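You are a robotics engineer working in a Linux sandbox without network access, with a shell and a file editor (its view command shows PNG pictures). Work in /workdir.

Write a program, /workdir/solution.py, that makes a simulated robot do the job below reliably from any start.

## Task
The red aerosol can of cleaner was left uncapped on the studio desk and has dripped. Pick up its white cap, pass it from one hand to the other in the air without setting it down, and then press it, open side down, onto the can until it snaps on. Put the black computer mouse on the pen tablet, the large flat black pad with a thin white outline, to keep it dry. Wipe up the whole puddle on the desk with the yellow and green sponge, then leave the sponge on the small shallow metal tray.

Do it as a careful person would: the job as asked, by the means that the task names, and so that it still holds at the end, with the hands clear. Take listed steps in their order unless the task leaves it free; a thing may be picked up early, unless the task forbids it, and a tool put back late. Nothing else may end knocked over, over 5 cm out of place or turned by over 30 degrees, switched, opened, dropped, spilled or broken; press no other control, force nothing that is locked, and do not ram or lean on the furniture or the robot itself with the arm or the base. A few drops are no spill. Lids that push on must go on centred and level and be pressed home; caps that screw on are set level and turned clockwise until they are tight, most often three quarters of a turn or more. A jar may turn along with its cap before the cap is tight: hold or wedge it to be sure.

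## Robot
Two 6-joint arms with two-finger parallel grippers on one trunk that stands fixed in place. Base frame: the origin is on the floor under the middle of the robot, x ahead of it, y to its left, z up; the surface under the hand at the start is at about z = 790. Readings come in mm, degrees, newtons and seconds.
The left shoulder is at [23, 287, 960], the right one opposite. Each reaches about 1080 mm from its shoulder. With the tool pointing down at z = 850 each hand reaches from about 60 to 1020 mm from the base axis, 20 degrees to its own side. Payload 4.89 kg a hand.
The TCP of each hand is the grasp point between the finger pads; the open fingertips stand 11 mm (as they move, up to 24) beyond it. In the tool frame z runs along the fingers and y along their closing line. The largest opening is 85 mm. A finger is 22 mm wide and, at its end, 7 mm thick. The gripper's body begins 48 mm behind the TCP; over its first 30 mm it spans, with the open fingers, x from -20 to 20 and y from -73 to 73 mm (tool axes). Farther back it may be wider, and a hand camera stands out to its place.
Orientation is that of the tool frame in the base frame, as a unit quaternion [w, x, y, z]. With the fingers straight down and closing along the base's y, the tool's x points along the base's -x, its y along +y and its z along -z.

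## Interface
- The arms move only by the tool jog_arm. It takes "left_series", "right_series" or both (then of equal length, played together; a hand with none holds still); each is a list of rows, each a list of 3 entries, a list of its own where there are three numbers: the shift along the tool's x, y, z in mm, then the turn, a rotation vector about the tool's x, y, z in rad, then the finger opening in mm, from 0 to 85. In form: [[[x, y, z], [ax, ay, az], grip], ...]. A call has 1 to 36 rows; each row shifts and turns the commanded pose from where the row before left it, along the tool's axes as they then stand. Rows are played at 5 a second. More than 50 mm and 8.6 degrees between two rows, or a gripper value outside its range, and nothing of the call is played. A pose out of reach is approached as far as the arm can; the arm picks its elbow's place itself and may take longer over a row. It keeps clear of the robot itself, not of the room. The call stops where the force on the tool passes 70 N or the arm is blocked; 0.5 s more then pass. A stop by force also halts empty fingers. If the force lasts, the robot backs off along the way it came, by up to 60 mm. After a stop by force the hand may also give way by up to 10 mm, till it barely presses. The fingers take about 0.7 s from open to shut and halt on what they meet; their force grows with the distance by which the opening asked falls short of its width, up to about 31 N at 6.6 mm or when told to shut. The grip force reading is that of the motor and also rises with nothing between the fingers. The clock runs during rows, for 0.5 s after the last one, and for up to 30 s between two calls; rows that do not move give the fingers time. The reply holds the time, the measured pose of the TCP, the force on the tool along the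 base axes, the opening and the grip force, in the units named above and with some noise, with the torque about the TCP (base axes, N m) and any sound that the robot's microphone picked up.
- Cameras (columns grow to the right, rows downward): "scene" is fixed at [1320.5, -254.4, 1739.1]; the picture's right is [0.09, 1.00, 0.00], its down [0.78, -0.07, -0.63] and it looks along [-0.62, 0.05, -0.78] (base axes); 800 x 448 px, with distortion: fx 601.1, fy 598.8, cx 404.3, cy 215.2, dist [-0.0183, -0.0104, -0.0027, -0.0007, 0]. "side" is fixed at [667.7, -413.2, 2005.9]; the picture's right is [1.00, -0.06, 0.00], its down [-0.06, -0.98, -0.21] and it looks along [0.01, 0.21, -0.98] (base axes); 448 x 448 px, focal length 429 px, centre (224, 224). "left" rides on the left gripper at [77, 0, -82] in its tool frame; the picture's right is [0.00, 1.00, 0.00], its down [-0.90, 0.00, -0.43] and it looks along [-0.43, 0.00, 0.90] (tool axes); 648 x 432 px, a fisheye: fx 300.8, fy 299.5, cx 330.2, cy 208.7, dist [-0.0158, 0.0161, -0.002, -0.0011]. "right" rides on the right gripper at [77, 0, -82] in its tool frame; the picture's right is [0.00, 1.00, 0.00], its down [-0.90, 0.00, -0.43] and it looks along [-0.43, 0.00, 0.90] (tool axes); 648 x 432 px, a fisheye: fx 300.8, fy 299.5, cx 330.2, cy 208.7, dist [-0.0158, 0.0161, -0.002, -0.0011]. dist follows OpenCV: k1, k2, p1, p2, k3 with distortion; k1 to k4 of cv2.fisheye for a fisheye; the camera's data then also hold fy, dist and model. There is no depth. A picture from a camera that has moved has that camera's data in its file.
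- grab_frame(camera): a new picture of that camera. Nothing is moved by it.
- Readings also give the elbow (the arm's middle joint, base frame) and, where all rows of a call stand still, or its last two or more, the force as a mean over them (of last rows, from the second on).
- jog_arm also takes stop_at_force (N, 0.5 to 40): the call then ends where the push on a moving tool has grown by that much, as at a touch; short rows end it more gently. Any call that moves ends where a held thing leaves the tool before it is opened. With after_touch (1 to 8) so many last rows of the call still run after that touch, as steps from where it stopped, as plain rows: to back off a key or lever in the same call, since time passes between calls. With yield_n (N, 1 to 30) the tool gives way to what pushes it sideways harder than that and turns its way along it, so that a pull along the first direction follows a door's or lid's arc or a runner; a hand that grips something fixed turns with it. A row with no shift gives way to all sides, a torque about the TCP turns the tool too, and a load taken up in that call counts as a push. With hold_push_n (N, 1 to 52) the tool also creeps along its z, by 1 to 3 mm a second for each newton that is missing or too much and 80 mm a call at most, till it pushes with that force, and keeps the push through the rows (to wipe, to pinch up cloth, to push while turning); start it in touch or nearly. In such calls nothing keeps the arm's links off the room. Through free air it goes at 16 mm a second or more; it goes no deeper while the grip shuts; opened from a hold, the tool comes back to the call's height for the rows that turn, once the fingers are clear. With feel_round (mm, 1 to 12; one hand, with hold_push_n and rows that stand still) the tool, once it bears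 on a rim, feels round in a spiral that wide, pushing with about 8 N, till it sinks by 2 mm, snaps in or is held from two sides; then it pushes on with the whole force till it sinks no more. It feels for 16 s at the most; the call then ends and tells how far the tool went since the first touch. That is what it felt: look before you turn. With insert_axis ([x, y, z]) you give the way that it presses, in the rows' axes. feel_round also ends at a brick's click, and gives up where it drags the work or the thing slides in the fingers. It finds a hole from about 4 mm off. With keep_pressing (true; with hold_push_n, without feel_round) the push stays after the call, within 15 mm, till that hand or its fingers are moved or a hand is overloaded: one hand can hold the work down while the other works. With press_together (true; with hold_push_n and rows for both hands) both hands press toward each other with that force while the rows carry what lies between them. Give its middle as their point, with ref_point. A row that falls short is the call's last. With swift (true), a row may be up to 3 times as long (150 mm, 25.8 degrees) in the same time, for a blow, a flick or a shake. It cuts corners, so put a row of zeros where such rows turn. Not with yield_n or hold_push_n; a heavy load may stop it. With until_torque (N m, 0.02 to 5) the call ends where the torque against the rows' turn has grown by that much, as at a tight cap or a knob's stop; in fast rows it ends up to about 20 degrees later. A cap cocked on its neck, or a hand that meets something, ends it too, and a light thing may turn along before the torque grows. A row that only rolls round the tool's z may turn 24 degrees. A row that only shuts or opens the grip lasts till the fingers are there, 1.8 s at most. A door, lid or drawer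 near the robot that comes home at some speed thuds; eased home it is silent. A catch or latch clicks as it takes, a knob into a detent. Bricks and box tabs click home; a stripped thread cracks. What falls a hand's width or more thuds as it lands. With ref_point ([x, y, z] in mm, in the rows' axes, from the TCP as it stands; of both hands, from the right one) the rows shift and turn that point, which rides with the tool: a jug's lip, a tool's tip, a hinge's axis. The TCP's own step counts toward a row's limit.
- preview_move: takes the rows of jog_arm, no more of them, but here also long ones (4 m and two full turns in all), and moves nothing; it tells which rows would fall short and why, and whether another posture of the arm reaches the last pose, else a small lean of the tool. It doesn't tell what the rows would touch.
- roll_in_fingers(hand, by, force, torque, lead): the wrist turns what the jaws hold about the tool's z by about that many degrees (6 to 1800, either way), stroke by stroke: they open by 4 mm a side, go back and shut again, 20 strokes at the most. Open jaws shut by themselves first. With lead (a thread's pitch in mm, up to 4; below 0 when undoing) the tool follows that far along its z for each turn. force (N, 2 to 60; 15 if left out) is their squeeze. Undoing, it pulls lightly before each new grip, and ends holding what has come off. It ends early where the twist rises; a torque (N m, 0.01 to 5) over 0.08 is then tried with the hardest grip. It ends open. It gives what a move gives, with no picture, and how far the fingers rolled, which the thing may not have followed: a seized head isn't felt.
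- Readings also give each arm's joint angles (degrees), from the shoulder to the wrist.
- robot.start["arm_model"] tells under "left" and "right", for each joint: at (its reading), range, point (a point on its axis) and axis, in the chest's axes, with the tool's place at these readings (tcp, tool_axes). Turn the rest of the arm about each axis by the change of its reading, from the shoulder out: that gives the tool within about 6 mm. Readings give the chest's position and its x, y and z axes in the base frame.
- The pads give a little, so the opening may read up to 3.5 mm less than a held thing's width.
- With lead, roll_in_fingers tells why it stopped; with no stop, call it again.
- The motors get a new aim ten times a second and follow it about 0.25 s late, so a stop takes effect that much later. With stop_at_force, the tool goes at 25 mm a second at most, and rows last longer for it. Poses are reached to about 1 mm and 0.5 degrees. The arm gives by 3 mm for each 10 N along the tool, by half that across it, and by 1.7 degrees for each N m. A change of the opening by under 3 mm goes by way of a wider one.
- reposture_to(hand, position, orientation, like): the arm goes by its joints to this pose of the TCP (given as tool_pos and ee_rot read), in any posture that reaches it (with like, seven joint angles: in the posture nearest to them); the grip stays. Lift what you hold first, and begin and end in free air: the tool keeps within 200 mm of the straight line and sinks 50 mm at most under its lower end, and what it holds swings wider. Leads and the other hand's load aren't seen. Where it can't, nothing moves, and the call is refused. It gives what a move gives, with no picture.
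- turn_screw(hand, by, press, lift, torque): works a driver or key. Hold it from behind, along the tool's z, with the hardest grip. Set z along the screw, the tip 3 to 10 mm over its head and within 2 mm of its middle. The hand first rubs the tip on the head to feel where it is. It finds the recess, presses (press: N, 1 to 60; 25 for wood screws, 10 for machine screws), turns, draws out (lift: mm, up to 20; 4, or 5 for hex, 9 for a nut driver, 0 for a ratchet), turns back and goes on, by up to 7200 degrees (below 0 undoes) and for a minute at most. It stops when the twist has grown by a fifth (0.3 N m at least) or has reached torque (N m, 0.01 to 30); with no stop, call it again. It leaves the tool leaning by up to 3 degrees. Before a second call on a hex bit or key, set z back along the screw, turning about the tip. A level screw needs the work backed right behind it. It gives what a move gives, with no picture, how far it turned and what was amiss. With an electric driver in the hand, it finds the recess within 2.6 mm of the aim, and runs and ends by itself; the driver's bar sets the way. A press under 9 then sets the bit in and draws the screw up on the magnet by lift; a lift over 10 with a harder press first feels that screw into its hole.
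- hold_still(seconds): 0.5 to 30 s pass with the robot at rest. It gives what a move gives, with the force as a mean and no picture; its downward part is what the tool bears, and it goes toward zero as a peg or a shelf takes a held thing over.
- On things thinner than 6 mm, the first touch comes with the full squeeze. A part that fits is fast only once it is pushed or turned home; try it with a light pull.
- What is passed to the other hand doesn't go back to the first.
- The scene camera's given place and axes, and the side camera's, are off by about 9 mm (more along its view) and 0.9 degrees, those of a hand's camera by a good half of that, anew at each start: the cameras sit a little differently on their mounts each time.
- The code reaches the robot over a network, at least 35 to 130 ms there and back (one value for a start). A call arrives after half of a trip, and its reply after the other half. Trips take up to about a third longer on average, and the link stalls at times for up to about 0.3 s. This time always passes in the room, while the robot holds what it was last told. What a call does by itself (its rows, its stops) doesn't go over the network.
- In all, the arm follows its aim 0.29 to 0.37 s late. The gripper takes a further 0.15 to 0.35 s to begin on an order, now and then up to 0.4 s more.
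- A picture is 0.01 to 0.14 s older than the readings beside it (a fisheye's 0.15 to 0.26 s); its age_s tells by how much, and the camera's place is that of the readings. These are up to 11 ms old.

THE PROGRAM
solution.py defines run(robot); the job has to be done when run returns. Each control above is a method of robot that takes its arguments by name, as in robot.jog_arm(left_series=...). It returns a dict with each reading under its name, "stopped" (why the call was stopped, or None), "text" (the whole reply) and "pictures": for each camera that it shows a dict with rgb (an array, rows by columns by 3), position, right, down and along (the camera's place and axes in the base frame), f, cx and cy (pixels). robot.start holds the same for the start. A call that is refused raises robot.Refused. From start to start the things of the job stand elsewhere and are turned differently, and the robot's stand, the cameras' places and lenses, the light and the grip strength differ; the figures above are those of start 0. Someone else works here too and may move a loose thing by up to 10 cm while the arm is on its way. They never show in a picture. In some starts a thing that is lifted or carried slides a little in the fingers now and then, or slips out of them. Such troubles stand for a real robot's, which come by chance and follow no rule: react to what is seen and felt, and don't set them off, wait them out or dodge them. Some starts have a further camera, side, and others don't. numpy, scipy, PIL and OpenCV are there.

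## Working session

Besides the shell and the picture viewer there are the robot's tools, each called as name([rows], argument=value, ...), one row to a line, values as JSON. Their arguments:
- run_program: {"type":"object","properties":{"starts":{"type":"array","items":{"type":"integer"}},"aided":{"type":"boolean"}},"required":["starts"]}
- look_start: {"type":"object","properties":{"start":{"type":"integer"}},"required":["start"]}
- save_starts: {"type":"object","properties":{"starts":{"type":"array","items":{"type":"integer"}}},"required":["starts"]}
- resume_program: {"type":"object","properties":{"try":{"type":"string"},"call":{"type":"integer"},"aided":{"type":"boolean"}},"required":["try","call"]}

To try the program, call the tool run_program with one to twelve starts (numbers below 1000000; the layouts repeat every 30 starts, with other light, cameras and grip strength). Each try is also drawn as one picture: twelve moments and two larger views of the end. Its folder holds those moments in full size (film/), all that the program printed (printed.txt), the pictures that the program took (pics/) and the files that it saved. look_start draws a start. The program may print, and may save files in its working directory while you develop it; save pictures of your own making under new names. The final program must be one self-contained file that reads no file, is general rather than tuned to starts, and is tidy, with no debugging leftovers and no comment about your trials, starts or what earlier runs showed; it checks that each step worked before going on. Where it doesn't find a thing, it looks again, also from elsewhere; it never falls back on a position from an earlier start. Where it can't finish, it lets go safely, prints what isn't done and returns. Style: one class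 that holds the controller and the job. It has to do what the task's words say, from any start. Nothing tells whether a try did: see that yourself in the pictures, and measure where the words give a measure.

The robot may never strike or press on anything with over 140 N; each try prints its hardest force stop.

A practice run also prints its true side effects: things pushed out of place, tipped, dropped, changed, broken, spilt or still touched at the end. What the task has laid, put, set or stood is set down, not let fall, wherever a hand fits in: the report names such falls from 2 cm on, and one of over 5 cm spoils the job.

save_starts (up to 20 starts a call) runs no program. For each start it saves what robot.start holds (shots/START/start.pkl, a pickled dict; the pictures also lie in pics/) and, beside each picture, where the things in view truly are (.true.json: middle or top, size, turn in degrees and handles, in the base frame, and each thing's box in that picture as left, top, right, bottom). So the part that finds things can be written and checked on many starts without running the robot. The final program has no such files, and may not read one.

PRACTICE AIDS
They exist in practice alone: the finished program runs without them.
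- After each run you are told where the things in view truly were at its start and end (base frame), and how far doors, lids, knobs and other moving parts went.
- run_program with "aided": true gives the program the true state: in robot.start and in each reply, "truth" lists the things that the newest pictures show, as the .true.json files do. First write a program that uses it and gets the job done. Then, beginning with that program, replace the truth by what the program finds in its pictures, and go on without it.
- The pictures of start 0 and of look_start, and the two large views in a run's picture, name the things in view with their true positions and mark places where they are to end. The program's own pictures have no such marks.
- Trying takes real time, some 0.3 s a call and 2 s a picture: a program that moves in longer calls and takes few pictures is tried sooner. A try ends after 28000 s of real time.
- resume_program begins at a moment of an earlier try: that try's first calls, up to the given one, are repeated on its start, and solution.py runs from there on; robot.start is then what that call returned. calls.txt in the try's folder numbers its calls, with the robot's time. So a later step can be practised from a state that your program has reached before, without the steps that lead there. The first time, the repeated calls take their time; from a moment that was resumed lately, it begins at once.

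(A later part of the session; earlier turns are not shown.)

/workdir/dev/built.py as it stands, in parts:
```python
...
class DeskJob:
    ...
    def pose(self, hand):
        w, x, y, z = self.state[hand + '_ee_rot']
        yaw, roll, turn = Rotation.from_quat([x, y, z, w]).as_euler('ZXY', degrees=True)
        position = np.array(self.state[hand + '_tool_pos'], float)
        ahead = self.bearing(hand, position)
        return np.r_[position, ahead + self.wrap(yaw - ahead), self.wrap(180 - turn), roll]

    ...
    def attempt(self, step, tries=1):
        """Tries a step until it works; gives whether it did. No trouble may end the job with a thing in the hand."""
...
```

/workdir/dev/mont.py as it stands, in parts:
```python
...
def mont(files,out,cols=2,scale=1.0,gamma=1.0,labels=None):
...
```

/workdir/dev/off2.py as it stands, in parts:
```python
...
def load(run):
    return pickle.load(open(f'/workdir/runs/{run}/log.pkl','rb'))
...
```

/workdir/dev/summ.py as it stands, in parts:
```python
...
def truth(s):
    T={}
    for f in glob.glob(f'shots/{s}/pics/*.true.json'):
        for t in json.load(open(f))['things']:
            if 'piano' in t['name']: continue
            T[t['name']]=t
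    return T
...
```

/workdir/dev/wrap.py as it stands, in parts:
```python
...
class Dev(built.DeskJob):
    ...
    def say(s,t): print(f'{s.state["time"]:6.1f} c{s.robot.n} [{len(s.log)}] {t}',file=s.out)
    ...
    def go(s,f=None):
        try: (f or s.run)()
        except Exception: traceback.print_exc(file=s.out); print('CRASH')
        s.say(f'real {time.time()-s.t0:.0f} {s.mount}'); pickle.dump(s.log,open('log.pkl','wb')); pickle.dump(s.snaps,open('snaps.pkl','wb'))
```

View /workdir/runs/023_start100/film.png

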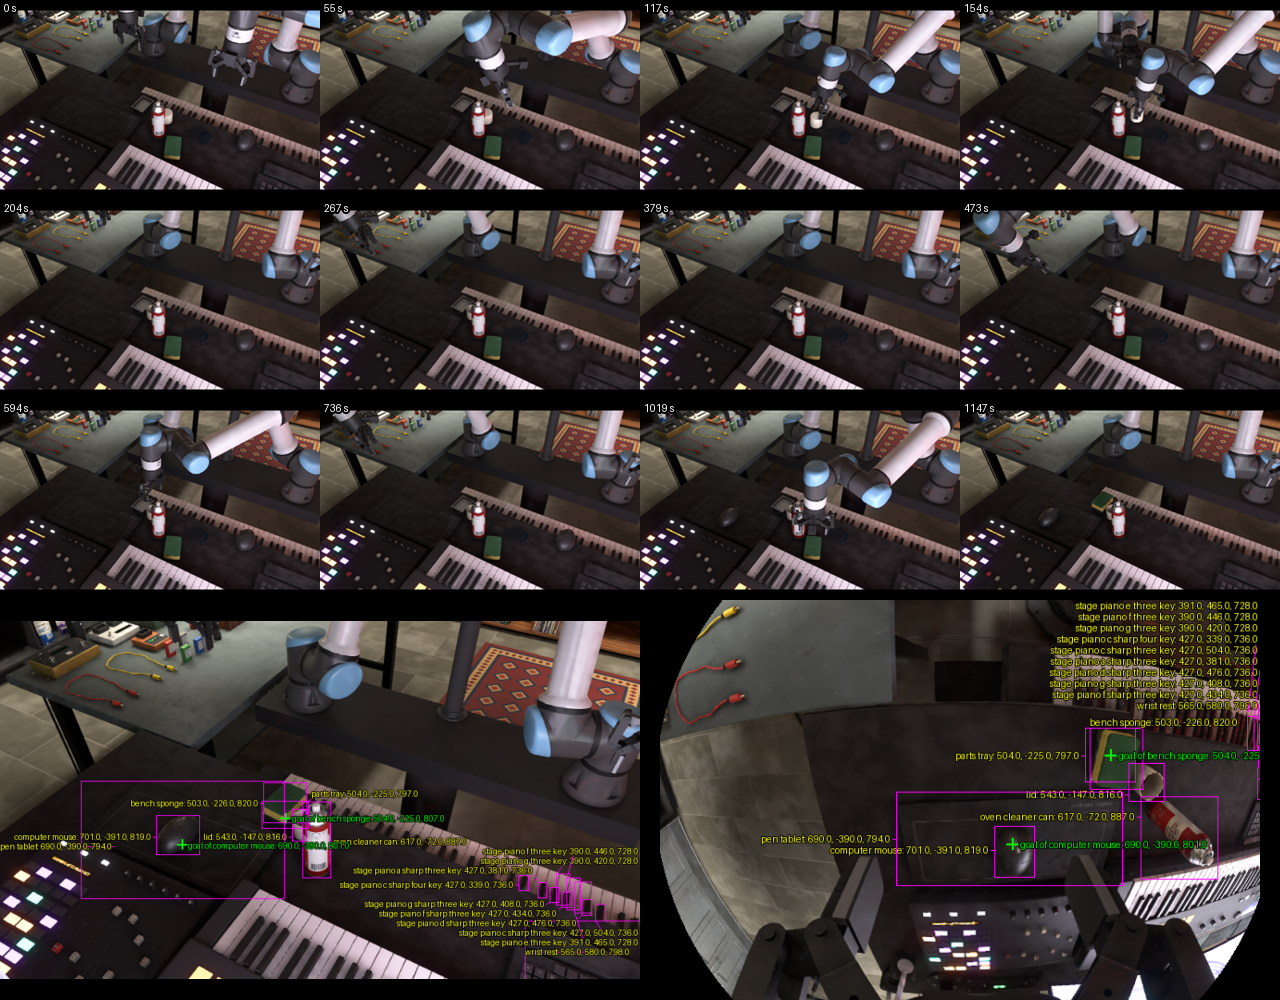

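```bash
cd /workdir; cp solution.py dev/solution_v1.py; cat > solution.py <<'E'
import sys; sys.path.insert(0,'/workdir/dev')
from wrap import Dev
class D(Dev):
    def jog(s,hand,rows,**o):
        try: return super().jog(hand,rows,**o)
        finally:
            t=s.truth.get('lid',{})
            s.say(f"   > {hand} n{len(rows)} {s.pose(hand)} op {s.state['left_opening']} gf {s.state['left_gripper_force']} J {s.state[hand+'_joint angles']} lid {t.get('centre')} {s.state['stopped']}")
            if s.state['stopped'] or 'short' in s.state['text']: s.say(s.state['text'][:500].replace('\n',' | '))
def run(robot):
    s=D(robot)
    def f():
        s.attempt(s.survey); s.attempt(s.cap_can,5)
    s.go(f)
E
```

```text
(no output)
```

run_program(starts=[100], aided=true)

```text
start 100: the program ran to its end; ended at 119 s after 44 calls; force stops 0; side effects: bench sponge was laid on the spill, not wiped over it; picture: runs/024_start100/film.png
truly, at the start (base frame, mm): lid middle [530.0, -80.0, 816.0], turned -90.0 degrees; oven cleaner can middle [617.0, -72.0, 887.0], turned 6.0 degrees; computer mouse middle [472.0, 273.0, 811.0], turned 87.0 degrees; pen tablet middle [690.0, -390.0, 794.0], turned -87.0 degrees; bench sponge middle [662.0, 21.0, 806.0]; parts tray middle [504.0, -225.0, 797.0], turned -5.0 degrees; stage piano a sharp seven key middle [427.0, -279.0, 736.0], turned to -0.0 degrees (shut 0.0, open 3.0); stage piano g sharp seven key middle [427.0, -253.0, 736.0], turned to -0.0 degrees (shut 0.0, open 3.0); stage piano f sharp seven key middle [427.0, -227.0, 736.0], turned to -0.0 degrees (shut 0.0, open 3.0); stage piano d sharp seven key middle [427.0, -184.0, 736.0], turned to -0.0 degrees (shut 0.0, open 3.0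); stage piano c eight key middle [400.0, -312.0, 728.0], turned to -0.0 degrees (shut 0.0, open 3.0); stage piano a seven key middle [389.0, -266.0, 728.0], turned to -0.0 degrees (shut 0.0, open 3.0); stage piano b seven key middle [390.0, -291.0, 728.0], turned to -0.0 degrees (shut 0.0, open 3.0); stage piano c sharp seven key middle [427.0, -156.0, 736.0], turned to -0.0 degrees (shut 0.0, open 3.0); stage piano g seven key middle [389.0, -240.0, 728.0], turned to -0.0 degrees (shut 0.0, open 3.0); stage piano f seven key middle [390.0, -215.0, 728.0], turned to -0.0 degrees (shut 0.0, open 3.0)
truly, at the end (base frame, mm): lid middle [618.0, -73.0, 980.0], turned -125.0 degrees; oven cleaner can middle [618.0, -73.0, 887.0], turned 6.0 degrees; computer mouse middle [472.0, 273.0, 811.0], turned 87.0 degrees; pen tablet middle [690.0, -390.0, 794.0], turned -87.0 degrees; bench sponge middle [662.0, 21.0, 806.0]; parts tray middle [504.0, -225.0, 797.0], turned -5.0 degrees; stage piano a sharp six key middle [427.0, -114.0, 736.0], turned to -0.0 degrees (shut 0.0, open 3.0); stage piano c sharp seven key middle [427.0, -156.0, 736.0], turned to -0.0 degrees (shut 0.0, open 3.0); stage piano g sharp six key middle [427.0, -88.0, 736.0], turned to -0.0 degrees (shut 0.0, open 3.0); stage piano d sharp seven key middle [427.0, -184.0, 736.0], turned to -0.0 degrees (shut 0.0, open 3.0); stage piano f sharp six key middle [427.0, -61.0, 736.0], turned to -0.0 degrees (shut 0.0, open 3.0); stage piano f sharp seven key middle [427.0, -227.0, 736.0], turned to -0.0 degrees (shut 0.0, open 3.0); stage piano d sharp six key middle [427.0, -19.0, 736.0], turned to -0.0 degrees (shut 0.0, open 3.0); stage piano b six key middle [390.0, -126.0, 728.0], turned to -0.0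 degrees (shut 0.0, open 3.0); stage piano c seven key middle [391.0, -145.0, 728.0], turned to -0.0 degrees (shut 0.0, open 3.0); stage piano a six key middle [389.0, -100.0, 728.0], turned to -0.0 degrees (shut 0.0, open 3.0)
truly, parts that move: stage piano a sharp seven key turns from 0 (shut) to 3 (open) degrees: -0 at the start, -0 to -0 on the way, -0 at the end; stage piano g sharp seven key turns from 0 (shut) to 3 (open) degrees: -0 at the start, -0 to -0 on the way, -0 at the end; stage piano f sharp seven key turns from 0 (shut) to 3 (open) degrees: -0 at the start, -0 to -0 on the way, -0 at the end; stage piano d sharp seven key turns from 0 (shut) to 3 (open) degrees: -0 at the start, -0 to -0 on the way, -0 at the end; stage piano c eight key turns from 0 (shut) to 3 (open) degrees: -0 at the start, -0 to -0 on the way, -0 at the end; stage piano a seven key turns from 0 (shut) to 3 (open) degrees: -0 at the start, -0 to -0 on the way, -0 at the end; stage piano b seven key turns from 0 (shut) to 3 (open) degrees: -0 at the start, -0 to -0 on the way, -0 at the end; stage piano c sharp seven key turns from 0 (shut) to 3 (open) degrees: -0 at the start, -0 to -0 on the way, -0 at the end
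```

```bash
cd /workdir; sed -n 14,60p runs/024_start100/out.txt | cut -c1-230; ls runs/023_start100/film; python3 - <<'E'
import json,glob
for f in sorted(glob.glob('/workdir/runs/023_start100/pics/*.json'))[4:26]:
    d=json.load(open(f)); print(f[-14:],{k:d[k] for k in d if k in('position','time','along')})
E
```

```text
  21.2 c12 [8] the cap is at [530. -80.]
  21.2 c12 [8]   find mouse [472.2 272.1 790.  176.5   0.    0. ] 
  21.2 c12 [8] the mouse is at [472. 272.]
  21.2 c12 [8]   find sponge [661.7  20.7 790.   21.5   0.    0. ] 
  21.2 c12 [8] the sponge is at [662.  21.]
  55.1 c13 [8]    > right n15 [ 450.  -480.6 1150.     0.2   -0.2   -0.3] op 85.3 gf 0.0 J [-28.5, -16.3, 0.0, 102.8, 86.4, 90.3, -28.7] lid [530.0, -80.0, 816.0] None
  58.6 c14 [8]    > left n14 [499.1 -64.8 929.7 -23.   19.9   0. ] op 85.3 gf 0.0 J [37.9, 21.3, 0.0, 105.0, 145.5, 95.1, 14.0] lid [530.0, -80.0, 816.0] None
  58.6 c15 [9]   find cap [530.3 -80.3 790.   77.1   0.    0. ] 
  61.0 c16 [9]    > left n6 [517.2 -74.3 879.4 -23.   19.9   0. ] op 80.5 gf 0.1 J [37.6, 27.8, 0.0, 104.2, 151.3, 95.0, 13.7] lid [530.0, -80.0, 816.0] None
  61.0 c17 [10]   find cap [530.3 -80.2 790.   77.1   0.    0. ] 
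  64.8 c18 [10]    > left n13 [529.9 -79.5 837.8 -22.5  20.3  -0.3] op 80.5 gf 0.1 J [37.2, 33.0, 0.0, 103.6, 156.4, 94.8, 13.9] lid [530.0, -80.0, 816.0] None
  66.7 c19 [10]    > left n3 [529.8 -79.4 837.7 -22.5  20.3  -0.3] op 56.6 gf 20.9 J [37.2, 33.0, 0.0, 103.6, 156.4, 94.8, 13.9] lid [530.0, -80.0, 816.0] None
  66.7 c19 [10]   grip left [529.8 -79.4 837.7 -22.5  20.3  -0.3] 56.6 20.9
  68.8 c20 [10]    > left n7 [529.1 -80.4 882.9 -22.5  20.3  -0.3] op 56.6 gf 20.5 J [37.3, 28.7, 0.0, 102.1, 150.5, 94.9, 14.0] lid [530.0, -81.0, 861.0] None
  78.8 c21 [10]    > right n35 [ 462.  -137.1 1065.7   33.    82.5   -0. ] op 56.6 gf 20.8 J [5.0, 12.2, 0.0, 151.7, 245.4, 62.2, -4.1] lid [530.0, -81.0, 861.0] None
  78.8 c21 [10] time: 78.8 | left_tool_pos: [529.1, -80.5, 882.9] | left_ee_rot: [0.172, 0.192, 0.966, -0.037] | left_force: [0.1, -0.3, 0.1] | left_torque: [0.01, -0.04, 0.0] | left_opening: 56.6 | left_gripper_force: 20.8 | left
  80.0 c22 [10]    > right n2 [ 450.8 -130.3 1062.7   36.6   82.7    0.3] op 56.6 gf 20.6 J [3.6, 13.0, 0.0, 152.8, 247.2, 57.4, -4.4] lid [530.0, -81.0, 861.0] None
  83.1 c23 [10]    > left n12 [ 559.3  -50.8 1073.7  -53.5   20.1   -0. ] op 56.6 gf 20.5 J [29.1, 15.8, 0.0, 88.9, 123.1, 81.8, -23.1] lid [560.0, -51.0, 1052.0] None
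  85.7 c26 [12]    > right n4 [ 506.6  -88.9 1054.    36.5   83.1   -0.3] op 56.6 gf 20.6 J [11.5, 21.0, 0.0, 141.1, 244.5, 65.1, -3.5] lid [560.0, -51.0, 1052.0] None
  89.6 c27 [12]    > right n16 [ 553.5  -52.5 1046.2   36.5   83.2    0.2] op 56.6 gf 20.9 J [15.8, 26.7, 0.0, 131.3, 240.8, 69.4, -2.4] lid [560.0, -51.0, 1052.0] None
  91.6 c28 [12]    > right n3 [ 554.1  -54.3 1046.2   36.4   83.     0.3] op 56.6 gf 20.8 J [15.6, 26.6, 0.0, 131.5, 240.5, 69.4, -2.3] lid [559.0, -50.0, 1052.0] None
  91.6 c28 [12]   grip right [ 554.1  -54.3 1046.2   36.4   83.     0.3] 56.7 20.9
  93.5 c29 [12]    > left n3 [ 559.6  -50.8 1073.8  -53.3   19.9   -0.1] op 71.9 gf 0.0 J [29.2, 15.9, 0.0, 88.8, 122.9, 82.0, -22.9] lid [559.0, -49.0, 1052.0] None
  95.5 c30 [12]    > left n6 [ 544.6  -29.5 1142.2  -53.9   20.5    0.1] op 71.9 gf 0.1 J [27.8, 10.5, 0.0, 85.5, 114.6, 81.1, -24.6] lid [559.0, -49.0, 1052.0] None
  96.8 c31 [12]    > right n3 [ 553.8  -52.6 1046.    36.8   83.     0.3] op 71.9 gf 0.1 J [15.6, 26.6, 0.0, 131.3, 240.4, 68.9, -2.4] lid [559.0, -49.0, 1052.0] None
  96.8 c31 [12] the cap is passed from the left hand to the right
  98.8 c32 [12]    > left n6 [ 574.1   30.5 1121.2  -67.9   30.1   -0.4] op 85.2 gf 0.0 J [16.3, 6.9, 0.0, 95.6, 122.2, 66.7, -47.4] lid [559.0, -48.0, 1052.0] None
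  98.8 c33 [13]   find can [616.1 -70.8 790.  -69.9   0.    0. ] 
 101.1 c34 [13]    > right n5 [ 610.7  -76.1 1039.5   32.1   82.8   -0.3] op 85.2 gf 0.0 J [12.8, 30.0, 0.0, 125.8, 238.1, 70.9, -2.8] lid [616.0, -72.0, 1045.0] None
 102.7 c35 [13]    > right n4 [ 611.   -74.9 1022.5   32.1   82.8    0.2] op 85.2 gf 0.0 J [12.9, 32.7, 0.0, 125.6, 240.7, 70.9, -2.3] lid [617.0, -71.0, 1028.0] None
 102.7 c37 [15]   find can [614.9 -67.9 790.  -63.7   0.    0. ] 
 105.6 c38 [15]    > right n3 [ 611.8  -76.4 1014.7   31.7   83.3    0.2] op 85.2 gf 0.0 J [13.0, 34.2, 0.0, 125.5, 242.7, 71.5, -2.1] lid [618.0, -73.0, 1021.0] None
 109.4 c39 [15]    > right n15 [613.  -76.5 978.1  32.1  82.8  -0.3] op 85.2 gf 0.0 J [12.7, 39.6, 0.0, 125.0, 247.0, 70.7, -2.8] lid [619.0, -73.0, 984.0] None
 112.8 c40 [15]   right [612.8 -76.4 973.5  32.2  83.5  -0.1] F[0.1, 0.4, 0.3] stopped in row 14 (right hand): the force on the tool change snap
 112.8 c40 [15]    > right n21 [612.8 -76.4 973.5  32.2  83.5  -0.1] op 85.2 gf 0.0 J [12.6, 40.9, 0.0, 124.7, 248.7, 70.5, -2.5] lid [619.0, -73.0, 980.0] stopped in row 14 (right hand): the force on the tool changed by as much a
 112.8 c40 [15] time: 112.8 | left_tool_pos: [574.1, 30.4, 1121.1] | left_ee_rot: [0.214, 0.538, 0.802, -0.147] | left_force: [-0.5, 0.2, -0.5] | left_torque: [0.01, 0.02, -0.01] | left_opening: 85.2 | left_gripper_force: 0.0 | le
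 114.4 c41 [15]   right [612.8 -76.4 973.5  32.3  83.4  -0.2] F[1.5, 1.1, 0.3] stopped in row 5 (right hand): the force on the tool changed 
 114.4 c41 [15]    > right n16 [612.8 -76.4 973.5  32.3  83.4  -0.2] op 85.2 gf 0.0 J [12.6, 40.8, 0.0, 124.7, 248.5, 70.5, -2.5] lid [619.0, -73.0, 980.0] stopped in row 5 (right hand): the force on the tool changed by as much as
 114.4 c41 [15] time: 114.4 | left_tool_pos: [574.1, 30.4, 1121.1] | left_ee_rot: [0.214, 0.538, 0.802, -0.147] | left_force: [0.2, -0.7, -0.1] | left_torque: [-0.02, -0.01, -0.01] | left_opening: 85.2 | left_gripper_force: 0.0 | 
 114.4 c41 [15] the cap has snapped on
 116.3 c42 [15]    > right n3 [612.8 -76.4 973.7  32.3  82.9  -0.1] op 85.2 gf 0.2 J [12.6, 40.5, 0.0, 124.8, 247.8, 70.6, -2.7] lid [618.0, -73.0, 980.0] None
 118.7 c43 [15]    > right n8 [ 536.5 -123.3  984.5   32.3   82.9   -0.1] op 85.2 gf 0.0 J [7.0, 35.5, 0.0, 139.9, 257.5, 65.0, -3.5] lid [618.0, -73.0, 980.0] None
 118.7 c44 [16] real 220 {'left': array([ 6.4, -2.4, -8.3,  0.2, -0.1,  0.3]), 'right': array([-2.1, -4.1, -1.9, -0.1,  0.2, -0.1])}
00_0s.png
01_55s.png
02_117s.png
03_154s.png
04_204s.png
05_267s.png
06_379s.png
07_473s.png
08_594s.png
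09_736s.png
10_1019s.png
11_1147s.png
002_right.json {'position': [610.1, -283.4, 1200.6], 'along': [0.0638, 0.0761, -0.9951]}
005_right.json {'position': [645.1, -400.5, 1186.1], 'along': [0.0023, 0.0013, -1.0]}
007_right.json {'position': [610.4, -526.2, 1203.3], 'along': [0.0639, -0.0757, -0.9951]}
/010_left.json {'position': [612.2, 266.3, 1203.2], 'along': [0.0571, 0.0716, -0.9958]}
/012_left.json {'position': [644.2, 158.7, 1186.5], 'along': [0.0129, 0.0025, -0.9999]}
/015_left.json {'position': [611.1, 83.3, 1201.8], 'along': [0.058, -0.0726, -0.9956]}
/019_left.json {'position': [407.4, -26.2, 980.7], 'along': [0.6523, -0.2796, -0.7046]}
/023_left.json {'position': [404.1, -32.0, 980.9], 'along': [0.6679, -0.2591, -0.6977]}
/025_left.json {'position': [420.5, -41.4, 928.5], 'along': [0.6698, -0.2533, -0.6979]}
/041_left.json {'position': [500.0, 88.9, 1001.3], 'along': [0.2029, -0.5441, -0.8141]}
/044_left.json {'position': [480.5, 64.7, 1002.3], 'along': [0.2544, -0.5222, -0.814]}
/047_left.json {'position': [470.7, 46.9, 947.6], 'along': [0.339, -0.4672, -0.8167]}
/056_left.json {'position': [484.0, 66.6, 1002.0], 'along': [0.2315, -0.5301, -0.8157]}
/058_left.json {'position': [493.6, 62.4, 947.8], 'along': [0.2322, -0.5303, -0.8154]}
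/071_left.json {'position': [484.0, 66.8, 1002.7], 'along': [0.2639, -0.5146, -0.8158]}
/075_left.json {'position': [537.4, -72.4, 1017.6], 'along': [0.0235, -0.4258, -0.9045]}
/078_left.json {'position': [542.6, -160.1, 1047.5], 'along': [-0.0113, -0.1001, -0.9949]}
/080_left.json {'position': [501.5, -135.2, 1126.2], 'along': [0.2512, -0.0922, -0.9635]}
/083_left.json {'position': [611.3, 266.0, 1203.3], 'along': [0.063, 0.0753, -0.9952]}
/085_left.json {'position': [644.3, 159.3, 1185.4], 'along': [0.0019, -0.0008, -1.0]}
/087_left.json {'position': [610.4, 83.9, 1203.2], 'along': [0.0624, -0.0728, -0.9953]}
091_right.json {'position': [609.8, -283.2, 1203.2], 'along': [0.0552, 0.0799, -0.9953]}
```

```bash
cd /workdir; cat > solution.py <<'E'
def run(robot):
    s=robot.start
    print(s['text'][:1500]); print([t for t in s.get('truth',[]) if t['name']=='lid'])
E
```

```text
(no output)
```

resume_program(try="023_start100", call=25, aided=true)

```text
start 100: the program ran to its end; ended at 81 s after 0 calls; force stops 0; side effects: polish aerosol/cap is still touched; bench sponge was laid on the spill, not wiped over it; picture: runs/025_start100/film.png
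truly, at the start (base frame, mm): lid middle [530.0, -80.0, 816.0], turned -90.0 degrees; oven cleaner can middle [617.0, -72.0, 887.0], turned 6.0 degrees; computer mouse middle [472.0, 273.0, 811.0], turned 87.0 degrees; pen tablet middle [690.0, -390.0, 794.0], turned -87.0 degrees; bench sponge middle [662.0, 21.0, 806.0]; parts tray middle [504.0, -225.0, 797.0], turned -5.0 degrees; stage piano a sharp seven key middle [427.0, -279.0, 736.0], turned to -0.0 degrees (shut 0.0, open 3.0); stage piano g sharp seven key middle [427.0, -253.0, 736.0], turned to -0.0 degrees (shut 0.0, open 3.0); stage piano f sharp seven key middle [427.0, -227.0, 736.0], turned to -0.0 degrees (shut 0.0, open 3.0); stage piano d sharp seven key middle [427.0, -184.0, 736.0], turned to -0.0 degrees (shut 0.0, open 3.0); stage piano c eight key middle [400.0, -312.0, 728.0], turned to -0.0 degrees (shut 0.0, open 3.0); stage piano a seven key middle [389.0, -266.0, 728.0], turned to -0.0 degrees (shut 0.0, open 3.0); stage piano b seven key middle [390.0, -291.0, 728.0], turned to -0.0 degrees (shut 0.0, open 3.0); stage piano c sharp seven key middle [427.0, -156.0, 736.0], turned to -0.0 degrees (shut 0.0, open 3.0); stage piano g seven key middle [389.0, -240.0, 728.0], turned to -0.0 degrees (shut 0.0, open 3.0); stage piano f seven key middle [390.0, -215.0, 728.0], turned to -0.0 degrees (shut 0.0, open 3.0)
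truly, at the end (base frame, mm): lid middle [530.0, -81.0, 861.0], turned -90.0 degrees; oven cleaner can middle [617.0, -72.0, 887.0], turned 6.0 degrees; computer mouse middle [472.0, 273.0, 811.0], turned 87.0 degrees; pen tablet middle [690.0, -390.0, 794.0], turned -87.0 degrees; bench sponge middle [662.0, 21.0, 806.0]; parts tray middle [504.0, -225.0, 797.0], turned -5.0 degrees; stage piano g sharp six key middle [427.0, -88.0, 736.0], turned to -0.0 degrees (shut 0.0, open 3.0); stage piano f sharp six key middle [427.0, -61.0, 736.0], turned to -0.0 degrees (shut 0.0, open 3.0); stage piano a sharp six key middle [427.0, -114.0, 736.0], turned to -0.0 degrees (shut 0.0, open 3.0); stage piano d sharp six key middle [427.0, -19.0, 736.0], turned to -0.0 degrees (shut 0.0, open 3.0); stage piano c sharp seven key middle [427.0, -156.0, 736.0], turned to -0.0 degrees (shut 0.0, open 3.0); stage piano c sharp six key middle [427.0, 9.0, 736.0], turned to -0.0 degrees (shut 0.0, open 3.0); stage piano d sharp seven key middle [427.0, -184.0, 736.0], turned to -0.0 degrees (shut 0.0, open 3.0); stage piano g six key middle [389.0, -75.0, 728.0], turned to -0.0 degrees (shut 0.0, open 3.0); stage piano a six key middle [389.0, -100.0, 728.0], turned to -0.0 degrees (shut 0.0, open 3.0); stage piano f six key middle [390.0, -50.0, 728.0], turned to -0.0 degrees (shut 0.0, open 3.0)
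truly, parts that move: stage piano a sharp seven key turns from 0 (shut) to 3 (open) degrees: -0 at the start, -0 to -0 on the way, -0 at the end; stage piano g sharp seven key turns from 0 (shut) to 3 (open) degrees: -0 at the start, -0 to -0 on the way, -0 at the end; stage piano f sharp seven key turns from 0 (shut) to 3 (open) degrees: -0 at the start, -0 to -0 on the way, -0 at the end; stage piano d sharp seven key turns from 0 (shut) to 3 (open) degrees: -0 at the start, -0 to -0 on the way, -0 at the end; stage piano c eight key turns from 0 (shut) to 3 (open) degrees: -0 at the start, -0 to -0 on the way, -0 at the end; stage piano a seven key turns from 0 (shut) to 3 (open) degrees: -0 at the start, -0 to -0 on the way, -0 at the end; stage piano b seven key turns from 0 (shut) to 3 (open) degrees: -0 at the start, -0 to -0 on the way, -0 at the end; stage piano c sharp seven key turns from 0 (shut) to 3 (open) degrees: -0 at the start, -0 to -0 on the way, -0 at the end
time: 81.2
left_tool_pos: [531.0, -80.7, 883.5]
left_ee_rot: [0.169, 0.155, 0.973, -0.029]
left_force: [1.0, -0.1, -0.4]
left_torque: [0.01, -0.03, 0.0]
left_opening: 56.5
left_gripper_force: 20.8
left_joint angles: [37.7, 29.1, 0.0, 101.0, 148.9, 96.2, 18.6]
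left_elbow: [216.7, 292.4, 1330.3]
right_tool_pos: [469.5, -141.9, 1073.5]
right_ee_rot: [0.617, -0.24, 0.72, 0.208]
right_force: [0.2, -0.2, -0.2]
right_torque: [0.0, -0.03, 0.01]
right_opening: 85.2
right_gripper_force: 0.1
right_joint angles: [-0.1, 8.7, 0.0, 151.1, 238.8, 53.3, -6.4]
right_elbow: [124.5, -414.6, 1379.6]
right hand out of reach, approached as far as the arm can: row 1 (row 1: the arm would meet the other arm; short by 22.0 mm and 2.0 degrees)
right joints allow a turn about the tool's z of: [180.0, -160.0]
chest position: [0.1, -0.2, 959.8]
chest axes: [[1.0, 0.0, 0.0], [0.0, 1.0, 0.0], [0.0, 0.0, 1.0]]
[{'name': 'lid', 'centre': [530.0, -81.0, 861.0], 'size': [57.0, 57.0, 52.0], 'yaw': -90.0, 'tilt': 0, 'foot_top_z': [835.0, 887.0]}]
```

resume_program(try="023_start100", call=28, aided=true)

```text
start 100: the program ran to its end; ended at 98 s after 0 calls; force stops 0; side effects: bench sponge was laid on the spill, not wiped over it; picture: runs/026_start100/film.png
truly, at the start (base frame, mm): lid middle [530.0, -80.0, 816.0], turned -90.0 degrees; oven cleaner can middle [617.0, -72.0, 887.0], turned 6.0 degrees; computer mouse middle [472.0, 273.0, 811.0], turned 87.0 degrees; pen tablet middle [690.0, -390.0, 794.0], turned -87.0 degrees; bench sponge middle [662.0, 21.0, 806.0]; parts tray middle [504.0, -225.0, 797.0], turned -5.0 degrees; stage piano a sharp seven key middle [427.0, -279.0, 736.0], turned to -0.0 degrees (shut 0.0, open 3.0); stage piano g sharp seven key middle [427.0, -253.0, 736.0], turned to -0.0 degrees (shut 0.0, open 3.0); stage piano f sharp seven key middle [427.0, -227.0, 736.0], turned to -0.0 degrees (shut 0.0, open 3.0); stage piano d sharp seven key middle [427.0, -184.0, 736.0], turned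 to -0.0 degrees (shut 0.0, open 3.0); stage piano c eight key middle [400.0, -312.0, 728.0], turned to -0.0 degrees (shut 0.0, open 3.0); stage piano a seven key middle [389.0, -266.0, 728.0], turned to -0.0 degrees (shut 0.0, open 3.0); stage piano b seven key middle [390.0, -291.0, 728.0], turned to -0.0 degrees (shut 0.0, open 3.0); stage piano c sharp seven key middle [427.0, -156.0, 736.0], turned to -0.0 degrees (shut 0.0, open 3.0); stage piano g seven key middle [389.0, -240.0, 728.0], turned to -0.0 degrees (shut 0.0, open 3.0); stage piano f seven key middle [390.0, -215.0, 728.0], turned to -0.0 degrees (shut 0.0, open 3.0)
truly, at the end (base frame, mm): lid middle [551.0, 82.0, 819.0], turned -153.0 degrees; oven cleaner can middle [617.0, -72.0, 887.0], turned 6.0 degrees; computer mouse middle [472.0, 273.0, 811.0], turned 87.0 degrees; pen tablet middle [690.0, -390.0, 794.0], turned -87.0 degrees; bench sponge middle [661.0, 23.0, 806.0]; parts tray middle [504.0, -225.0, 797.0], turned -5.0 degrees; stage piano g sharp six key middle [427.0, -88.0, 736.0], turned to -0.0 degrees (shut 0.0, open 3.0); stage piano a sharp six key middle [427.0, -114.0, 736.0], turned to -0.0 degrees (shut 0.0, open 3.0); stage piano f sharp six key middle [427.0, -61.0, 736.0], turned to -0.0 degrees (shut 0.0, open 3.0); stage piano c sharp seven key middle [427.0, -156.0, 736.0], turned to -0.0 degrees (shut 0.0, open 3.0); stage piano a six key middle [389.0, -100.0, 728.0], turned to -0.0 degrees (shut 0.0, open 3.0); stage piano d sharp six key middle [427.0, -19.0, 736.0], turned to -0.0 degrees (shut 0.0, open 3.0); stage piano d sharp seven key middle [427.0, -184.0, 736.0], turned to -0.0 degrees (shut 0.0, open 3.0); stage piano b six key middle [390.0, -126.0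, 728.0], turned to -0.0 degrees (shut 0.0, open 3.0); stage piano g six key middle [389.0, -75.0, 728.0], turned to -0.0 degrees (shut 0.0, open 3.0); stage piano c seven key middle [391.0, -145.0, 728.0], turned to -0.0 degrees (shut 0.0, open 3.0)
truly, parts that move: stage piano a sharp seven key turns from 0 (shut) to 3 (open) degrees: -0 at the start, -0 to -0 on the way, -0 at the end; stage piano g sharp seven key turns from 0 (shut) to 3 (open) degrees: -0 at the start, -0 to -0 on the way, -0 at the end; stage piano f sharp seven key turns from 0 (shut) to 3 (open) degrees: -0 at the start, -0 to -0 on the way, -0 at the end; stage piano d sharp seven key turns from 0 (shut) to 3 (open) degrees: -0 at the start, -0 to -0 on the way, -0 at the end; stage piano c eight key turns from 0 (shut) to 3 (open) degrees: -0 at the start, -0 to -0 on the way, -0 at the end; stage piano a seven key turns from 0 (shut) to 3 (open) degrees: -0 at the start, -0 to -0 on the way, -0 at the end; stage piano b seven key turns from 0 (shut) to 3 (open) degrees: -0 at the start, -0 to -0 on the way, -0 at the end; stage piano c sharp seven key turns from 0 (shut) to 3 (open) degrees: -0 at the start, -0 to -0 on the way, -0 at the end
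time: 98.1
left_tool_pos: [537.5, -12.8, 1053.1]
left_ee_rot: [0.155, 0.412, 0.895, -0.071]
left_force: [1.0, -0.1, -0.3]
left_torque: [0.01, -0.03, 0.0]
left_opening: 0.0
left_gripper_force: 15.4
left_joint angles: [27.4, 11.1, 0.0, 97.8, 127.2, 82.8, -20.9]
left_elbow: [127.7, 380.4, 1376.3]
right_tool_pos: [434.8, -100.9, 1040.7]
right_ee_rot: [0.623, -0.26, 0.702, 0.227]
right_force: [0.2, -0.2, -0.2]
right_torque: [0.0, -0.03, 0.01]
right_opening: 85.2
right_gripper_force: 0.1
right_joint angles: [8.4, 20.1, 0.0, 152.1, 254.1, 58.4, -4.6]
right_elbow: [203.5, -393.6, 1358.6]
left joints allow a turn about the tool's z of: [150.0, -190.0]
chest position: [0.1, -0.2, 959.8]
chest axes: [[1.0, 0.0, 0.0], [0.0, 1.0, 0.0], [0.0, 0.0, 1.0]]
heard: thud
stopped in row 8 (left hand): the held thing left the tool; the commanded pose is now the measured one
[{'name': 'lid', 'centre': [551.0, 82.0, 819.0], 'size': [57.0, 57.0, 52.0], 'yaw': -153.0, 'tilt': 90, 'foot_top_z': [778.0, 859.0]}]
```

```bash
cd /workdir/dev; cat mont.py; python3 - <<'E'
import cv2
from mont import mont
n=['041_left','044_left','047_left','056_left','058_left','071_left','075_left','078_left','080_left']
mont([cv2.imread(f'/workdir/runs/023_start100/pics/{k}.png') for k in n],'/workdir/dev/m1.png',3,0.75,0.5,n)
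E
```

```text
import cv2,sys,numpy as np
def mont(files,out,cols=2,scale=1.0,gamma=1.0,labels=None):
    ims=[]
    for i,f in enumerate(files):
        im=cv2.imread(f) if isinstance(f,str) else f
        if gamma!=1: im=(255*(im/255.)**gamma).astype(np.uint8)
        im=cv2.resize(im,None,fx=scale,fy=scale,interpolation=cv2.INTER_AREA if scale<1 else cv2.INTER_CUBIC)
        lab=labels[i] if labels else (f[-28:] if isinstance(f,str) else str(i))
        cv2.putText(im,lab,(4,14),0,0.45,(0,255,255),1)
        ims.append(im)
    h=max(i.shape[0] for i in ims); w=max(i.shape[1] for i in ims)
    rows=(len(ims)+cols-1)//cols
    M=np.zeros((rows*h,cols*w,3),np.uint8)
    for k,im in enumerate(ims):
        M[k//cols*h:k//cols*h+im.shape[0],k%cols*w:k%cols*w+im.shape[1]]=im
    cv2.imwrite(out,M)
if __name__=='__main__':
    mont(sys.argv[5:],sys.argv[1],int(sys.argv[2]),float(sys.argv[3]),float(sys.argv[4]))
```

View /workdir/dev/m1.png

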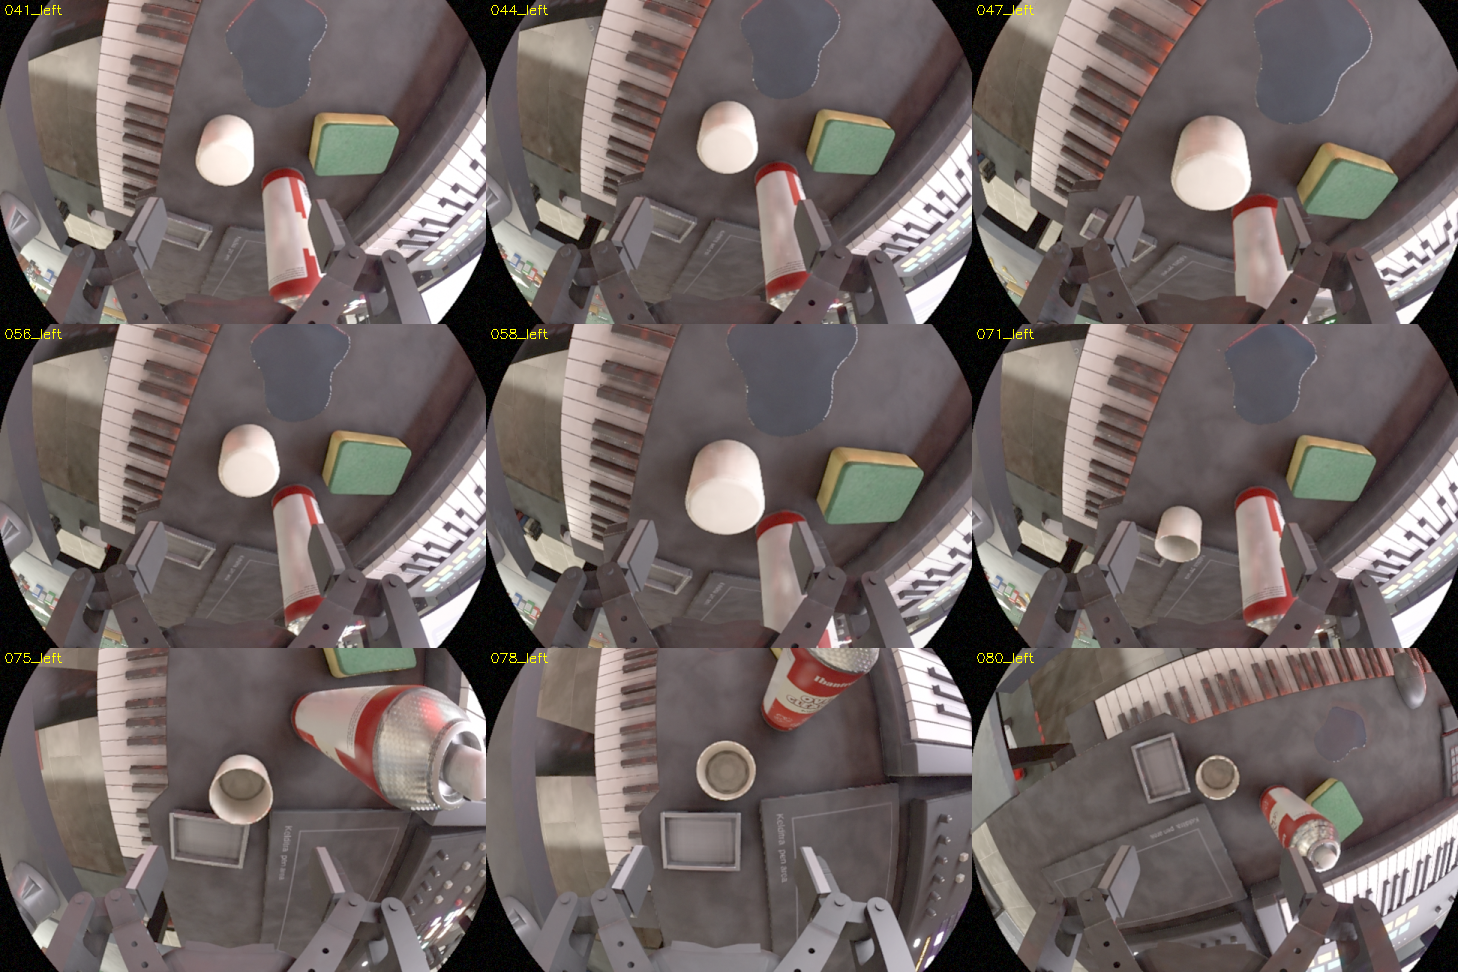

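```bash
cd /workdir/dev; cat setup.py; echo ------; cat sweep.py | head -50; echo -----; cat t_low.py | head -30; ls ../shots | wc -l
```

```text
from off import *
def setup(s,capped=True):
    st=pickle.load(open(f'/workdir/shots/{s}/start.pkl','rb')); st=dict(st); j=job(st); o=layout(s)
    for n,p in o.items(): j.place[n]=np.array([p[0],p[1],790,p[2],0,0.])
    l=o['cap'][:2]; j.keys=l+(231,-72); j.spare=[l]
    g=np.mgrid[-46:47:3,-59:60:3].reshape(2,-1).T; j.puddle=j.wet=g[(g[:,0]/47)**2+(g[:,1]/60)**2<1]+l+(9,155); j.front=j.puddle[:,0].min()
    if capped: j.capped=True; del j.place['cap']
    return j,o
if __name__=='__main__':
  for s in range(30):
    j,o=setup(s); t=time.time(); out=[]
    for n,tg in (('mouse','tablet'),('sponge','puddle')):
        try:
            h,st=j.choose_grasp(n,tg); g=j.grasps(n,j.place[n],st); r=j.grasp_room(h,n,g)
            P,R,F=j.put_options(h,n,tg,[(st[1],0)]); p=j.pick_best(P,R,F,''); k=np.argmin(abs(P.reshape(-1,6)-p).sum(1))
            out.append(f'{n} {h} yaw{g[3]:.0f} p{g[4]:.0f} r{g[5]:.0f} room {r:.0f} -> {(p[:2]-o["cap"][:2]).round()} room {R.ravel()[k]:.0f} f{F[k,0]:.0f}')
        except RuntimeError as e: out.append(str(e))
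        if n=='mouse': j.place['mouse'][:2]=o['tablet'][:2]
    print(s,' | '.join(out),round(time.time()-t,1))
------
from cal import *
from cal2 import solve
from cal3 import matches
import io,contextlib,os
def cal(s):
    L=pickle.load(open(f'runs/008_start{s}/log.pkl','rb'))
    f=f'/tmp/cal{s}.npy'
    if not os.path.exists(f): np.save(f,{5:[[-5.93,-1.58,5.86,-0.23,0.33,-0.28],[0.9,-1.29,-2.16,0.13,0.46,0.13]],9:[[-1.61,1.01,1.24,-0.39,0.14,-0.12],[-3.02,-2.03,7.1,-0.34,-0.98,-0.06]],22:[[-2.19,5.72,3.07,0,0.07,-0.03],[-1.94,-1.22,-7.59,-0.58,0.81,-0.14]],26:[[-4.14,3.16,1.66,-0.09,-0.06,0.28],[-6.13,-0.54,-2.1,-0.69,-0.19,0.01]]}[s])
    return L,[fixed(e,np.load(f)) for e in L]
if __name__=='__main__':
  out=[]
  for s in (5,26):
    L,V=cal(s); RES=2.5
    X,Y=np.meshgrid(np.arange(450,1000,RES),np.arange(-800,600,RES),indexing='ij')
    t=time.time(); S=[]; Z=np.arange(734,905,7)
    m0=np.full((432,648),1,np.float32); m0[260:]=0; m0[260:400,250:410]=1
    gs=[]
    for p in V:
        g=np.log(cv2.cvtColor(p['rgb'],cv2.COLOR_RGB2GRAY).astype(np.float32)+20); gs.append(np.dstack([cv2.GaussianBlur(g,(0,0),1),m0]))
    for z in Z:
        G=np.stack([X,Y,np.full_like(X,z)],-1); A=0;B=0;W=0;W2=0
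        for p,g in zip(V,gs):
            uv=project(p,G).astype(np.float32); o=cv2.remap(g,uv[...,0],uv[...,1],cv2.INTER_LINEAR)
            w=o[...,1]*(np.hypot(X-p['position'][0],Y-p['position'][1])<1.1*(p['position'][2]-790))
            im=o[...,0]-cv2.GaussianBlur(o[...,0],(0,0),2.5); im/=np.sqrt(cv2.GaussianBlur(im*im,(0,0),2.5)+.008**2)
            A=A+w*im; B=B+(w*im)**2; W=W+w; W2=W2+w*w
        S.append(cv2.GaussianBlur(((A*A-B)/np.maximum(W*W-W2,2)).astype(np.float32),(0,0),2.5))
    S=np.array(S); H=Z[S.argmax(0)]; print(time.time()-t)
    im=cv2.applyColorMap(np.clip((H-734)*1.5,0,255).astype(np.uint8),cv2.COLORMAP_JET); im[S.max(0)<.22]=0
    d=cv2.cvtColor(np.clip(S[8]*400,0,255).astype(np.uint8),cv2.COLOR_GRAY2BGR)
    out.append(np.hstack([im,d]))
  cv2.imwrite('dev/m1.png',cv2.resize(np.vstack(out),None,fx=1.5,fy=1.5))
-----
import sys,pickle,time; sys.path.insert(0,'/workdir/dev')
import numpy as np, cv2, built
np.set_printoptions(suppress=True,precision=1,linewidth=200)
from mont import mont
ims=[];tags=[]
for run in ['015_start%d'%i for i in (30,31,32,33,35,36,46,50,55,59)]:
    S=pickle.load(open(f'/workdir/runs/{run}/snaps.pkl','rb')); L=pickle.load(open(f'/workdir/runs/{run}/log.pkl','rb'))
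    n=min(k for k,v in S.items() if any(l and l['name']=='mouse' for l in v['load'].values()))
    class R: start=None
    j=built.DeskJob(R); j.__dict__.update(S[n])
    h=j.holder('mouse')
    e=[e for e in L if 'mouse' in e['place'] and e['cam']==h and e['r'][h+'_tool_pos'][2]<815 and np.linalg.norm(e['r'][h+'_tool_pos'][:2]-e['place']['mouse'][:2])<10][0]
    j.state=dict(e['r']); j.state[h+'_opening']=74
    poses,rooms,faults=j.put_options(h,'mouse','tablet',[j.load[h]['pitch']])
    pose=j.pick_best(poses,rooms,faults+abs(poses[...,3]-j.pose(h)[3])/30,'x')
    t=time.time(); path=j.low_route(h,pose); t=time.time()-t
    im=np.full((500,1100,3),255,np.uint8)
    px=lambda p:np.int32(np.stack([450-p[...,1],930-p[...,0]],-1))
    for x,y,yaw,l,w,c,top in j.obstacles(()):
        q=(np.array([l+1j*w,l-1j*w,-l-1j*w,-l+1j*w])*np.exp(1j*np.radians(yaw)))+x+1j*y
        cv2.polylines(im,[px(np.c_[q.real,q.imag])],True,(0,0,0),2)
    for p in px(j.wet): cv2.circle(im,tuple(map(int,p)),2,(255,100,0),-1)
    cv2.line(im,(0,int(930-j.front+35)),(1100,int(930-j.front+35)),(0,0,255),1)
    for p in path[::8].tolist()+[path[-1]]:
        p=np.array(p); cv2.polylines(im,[px(p[:3]+j.load[h]['points'][36:72]@j.axes(p).T)],True,(0,160,0),1)
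        cv2.putText(im,'%d'%(p[2]-790-j.load[h]['height']),tuple(map(int,px(p))),0,0.7,(0,0,200),2)
    print(run,h,n,f'{t:.1f}s',j.room(h,path,skip=built.LOW).min().round(),j.room(h,path).min().round(),path[0],path[-1])
    ims.append(im); tags.append(run)
mont(ims,'/workdir/dev/m1.png',2,0.55,0.8,tags)
40
```

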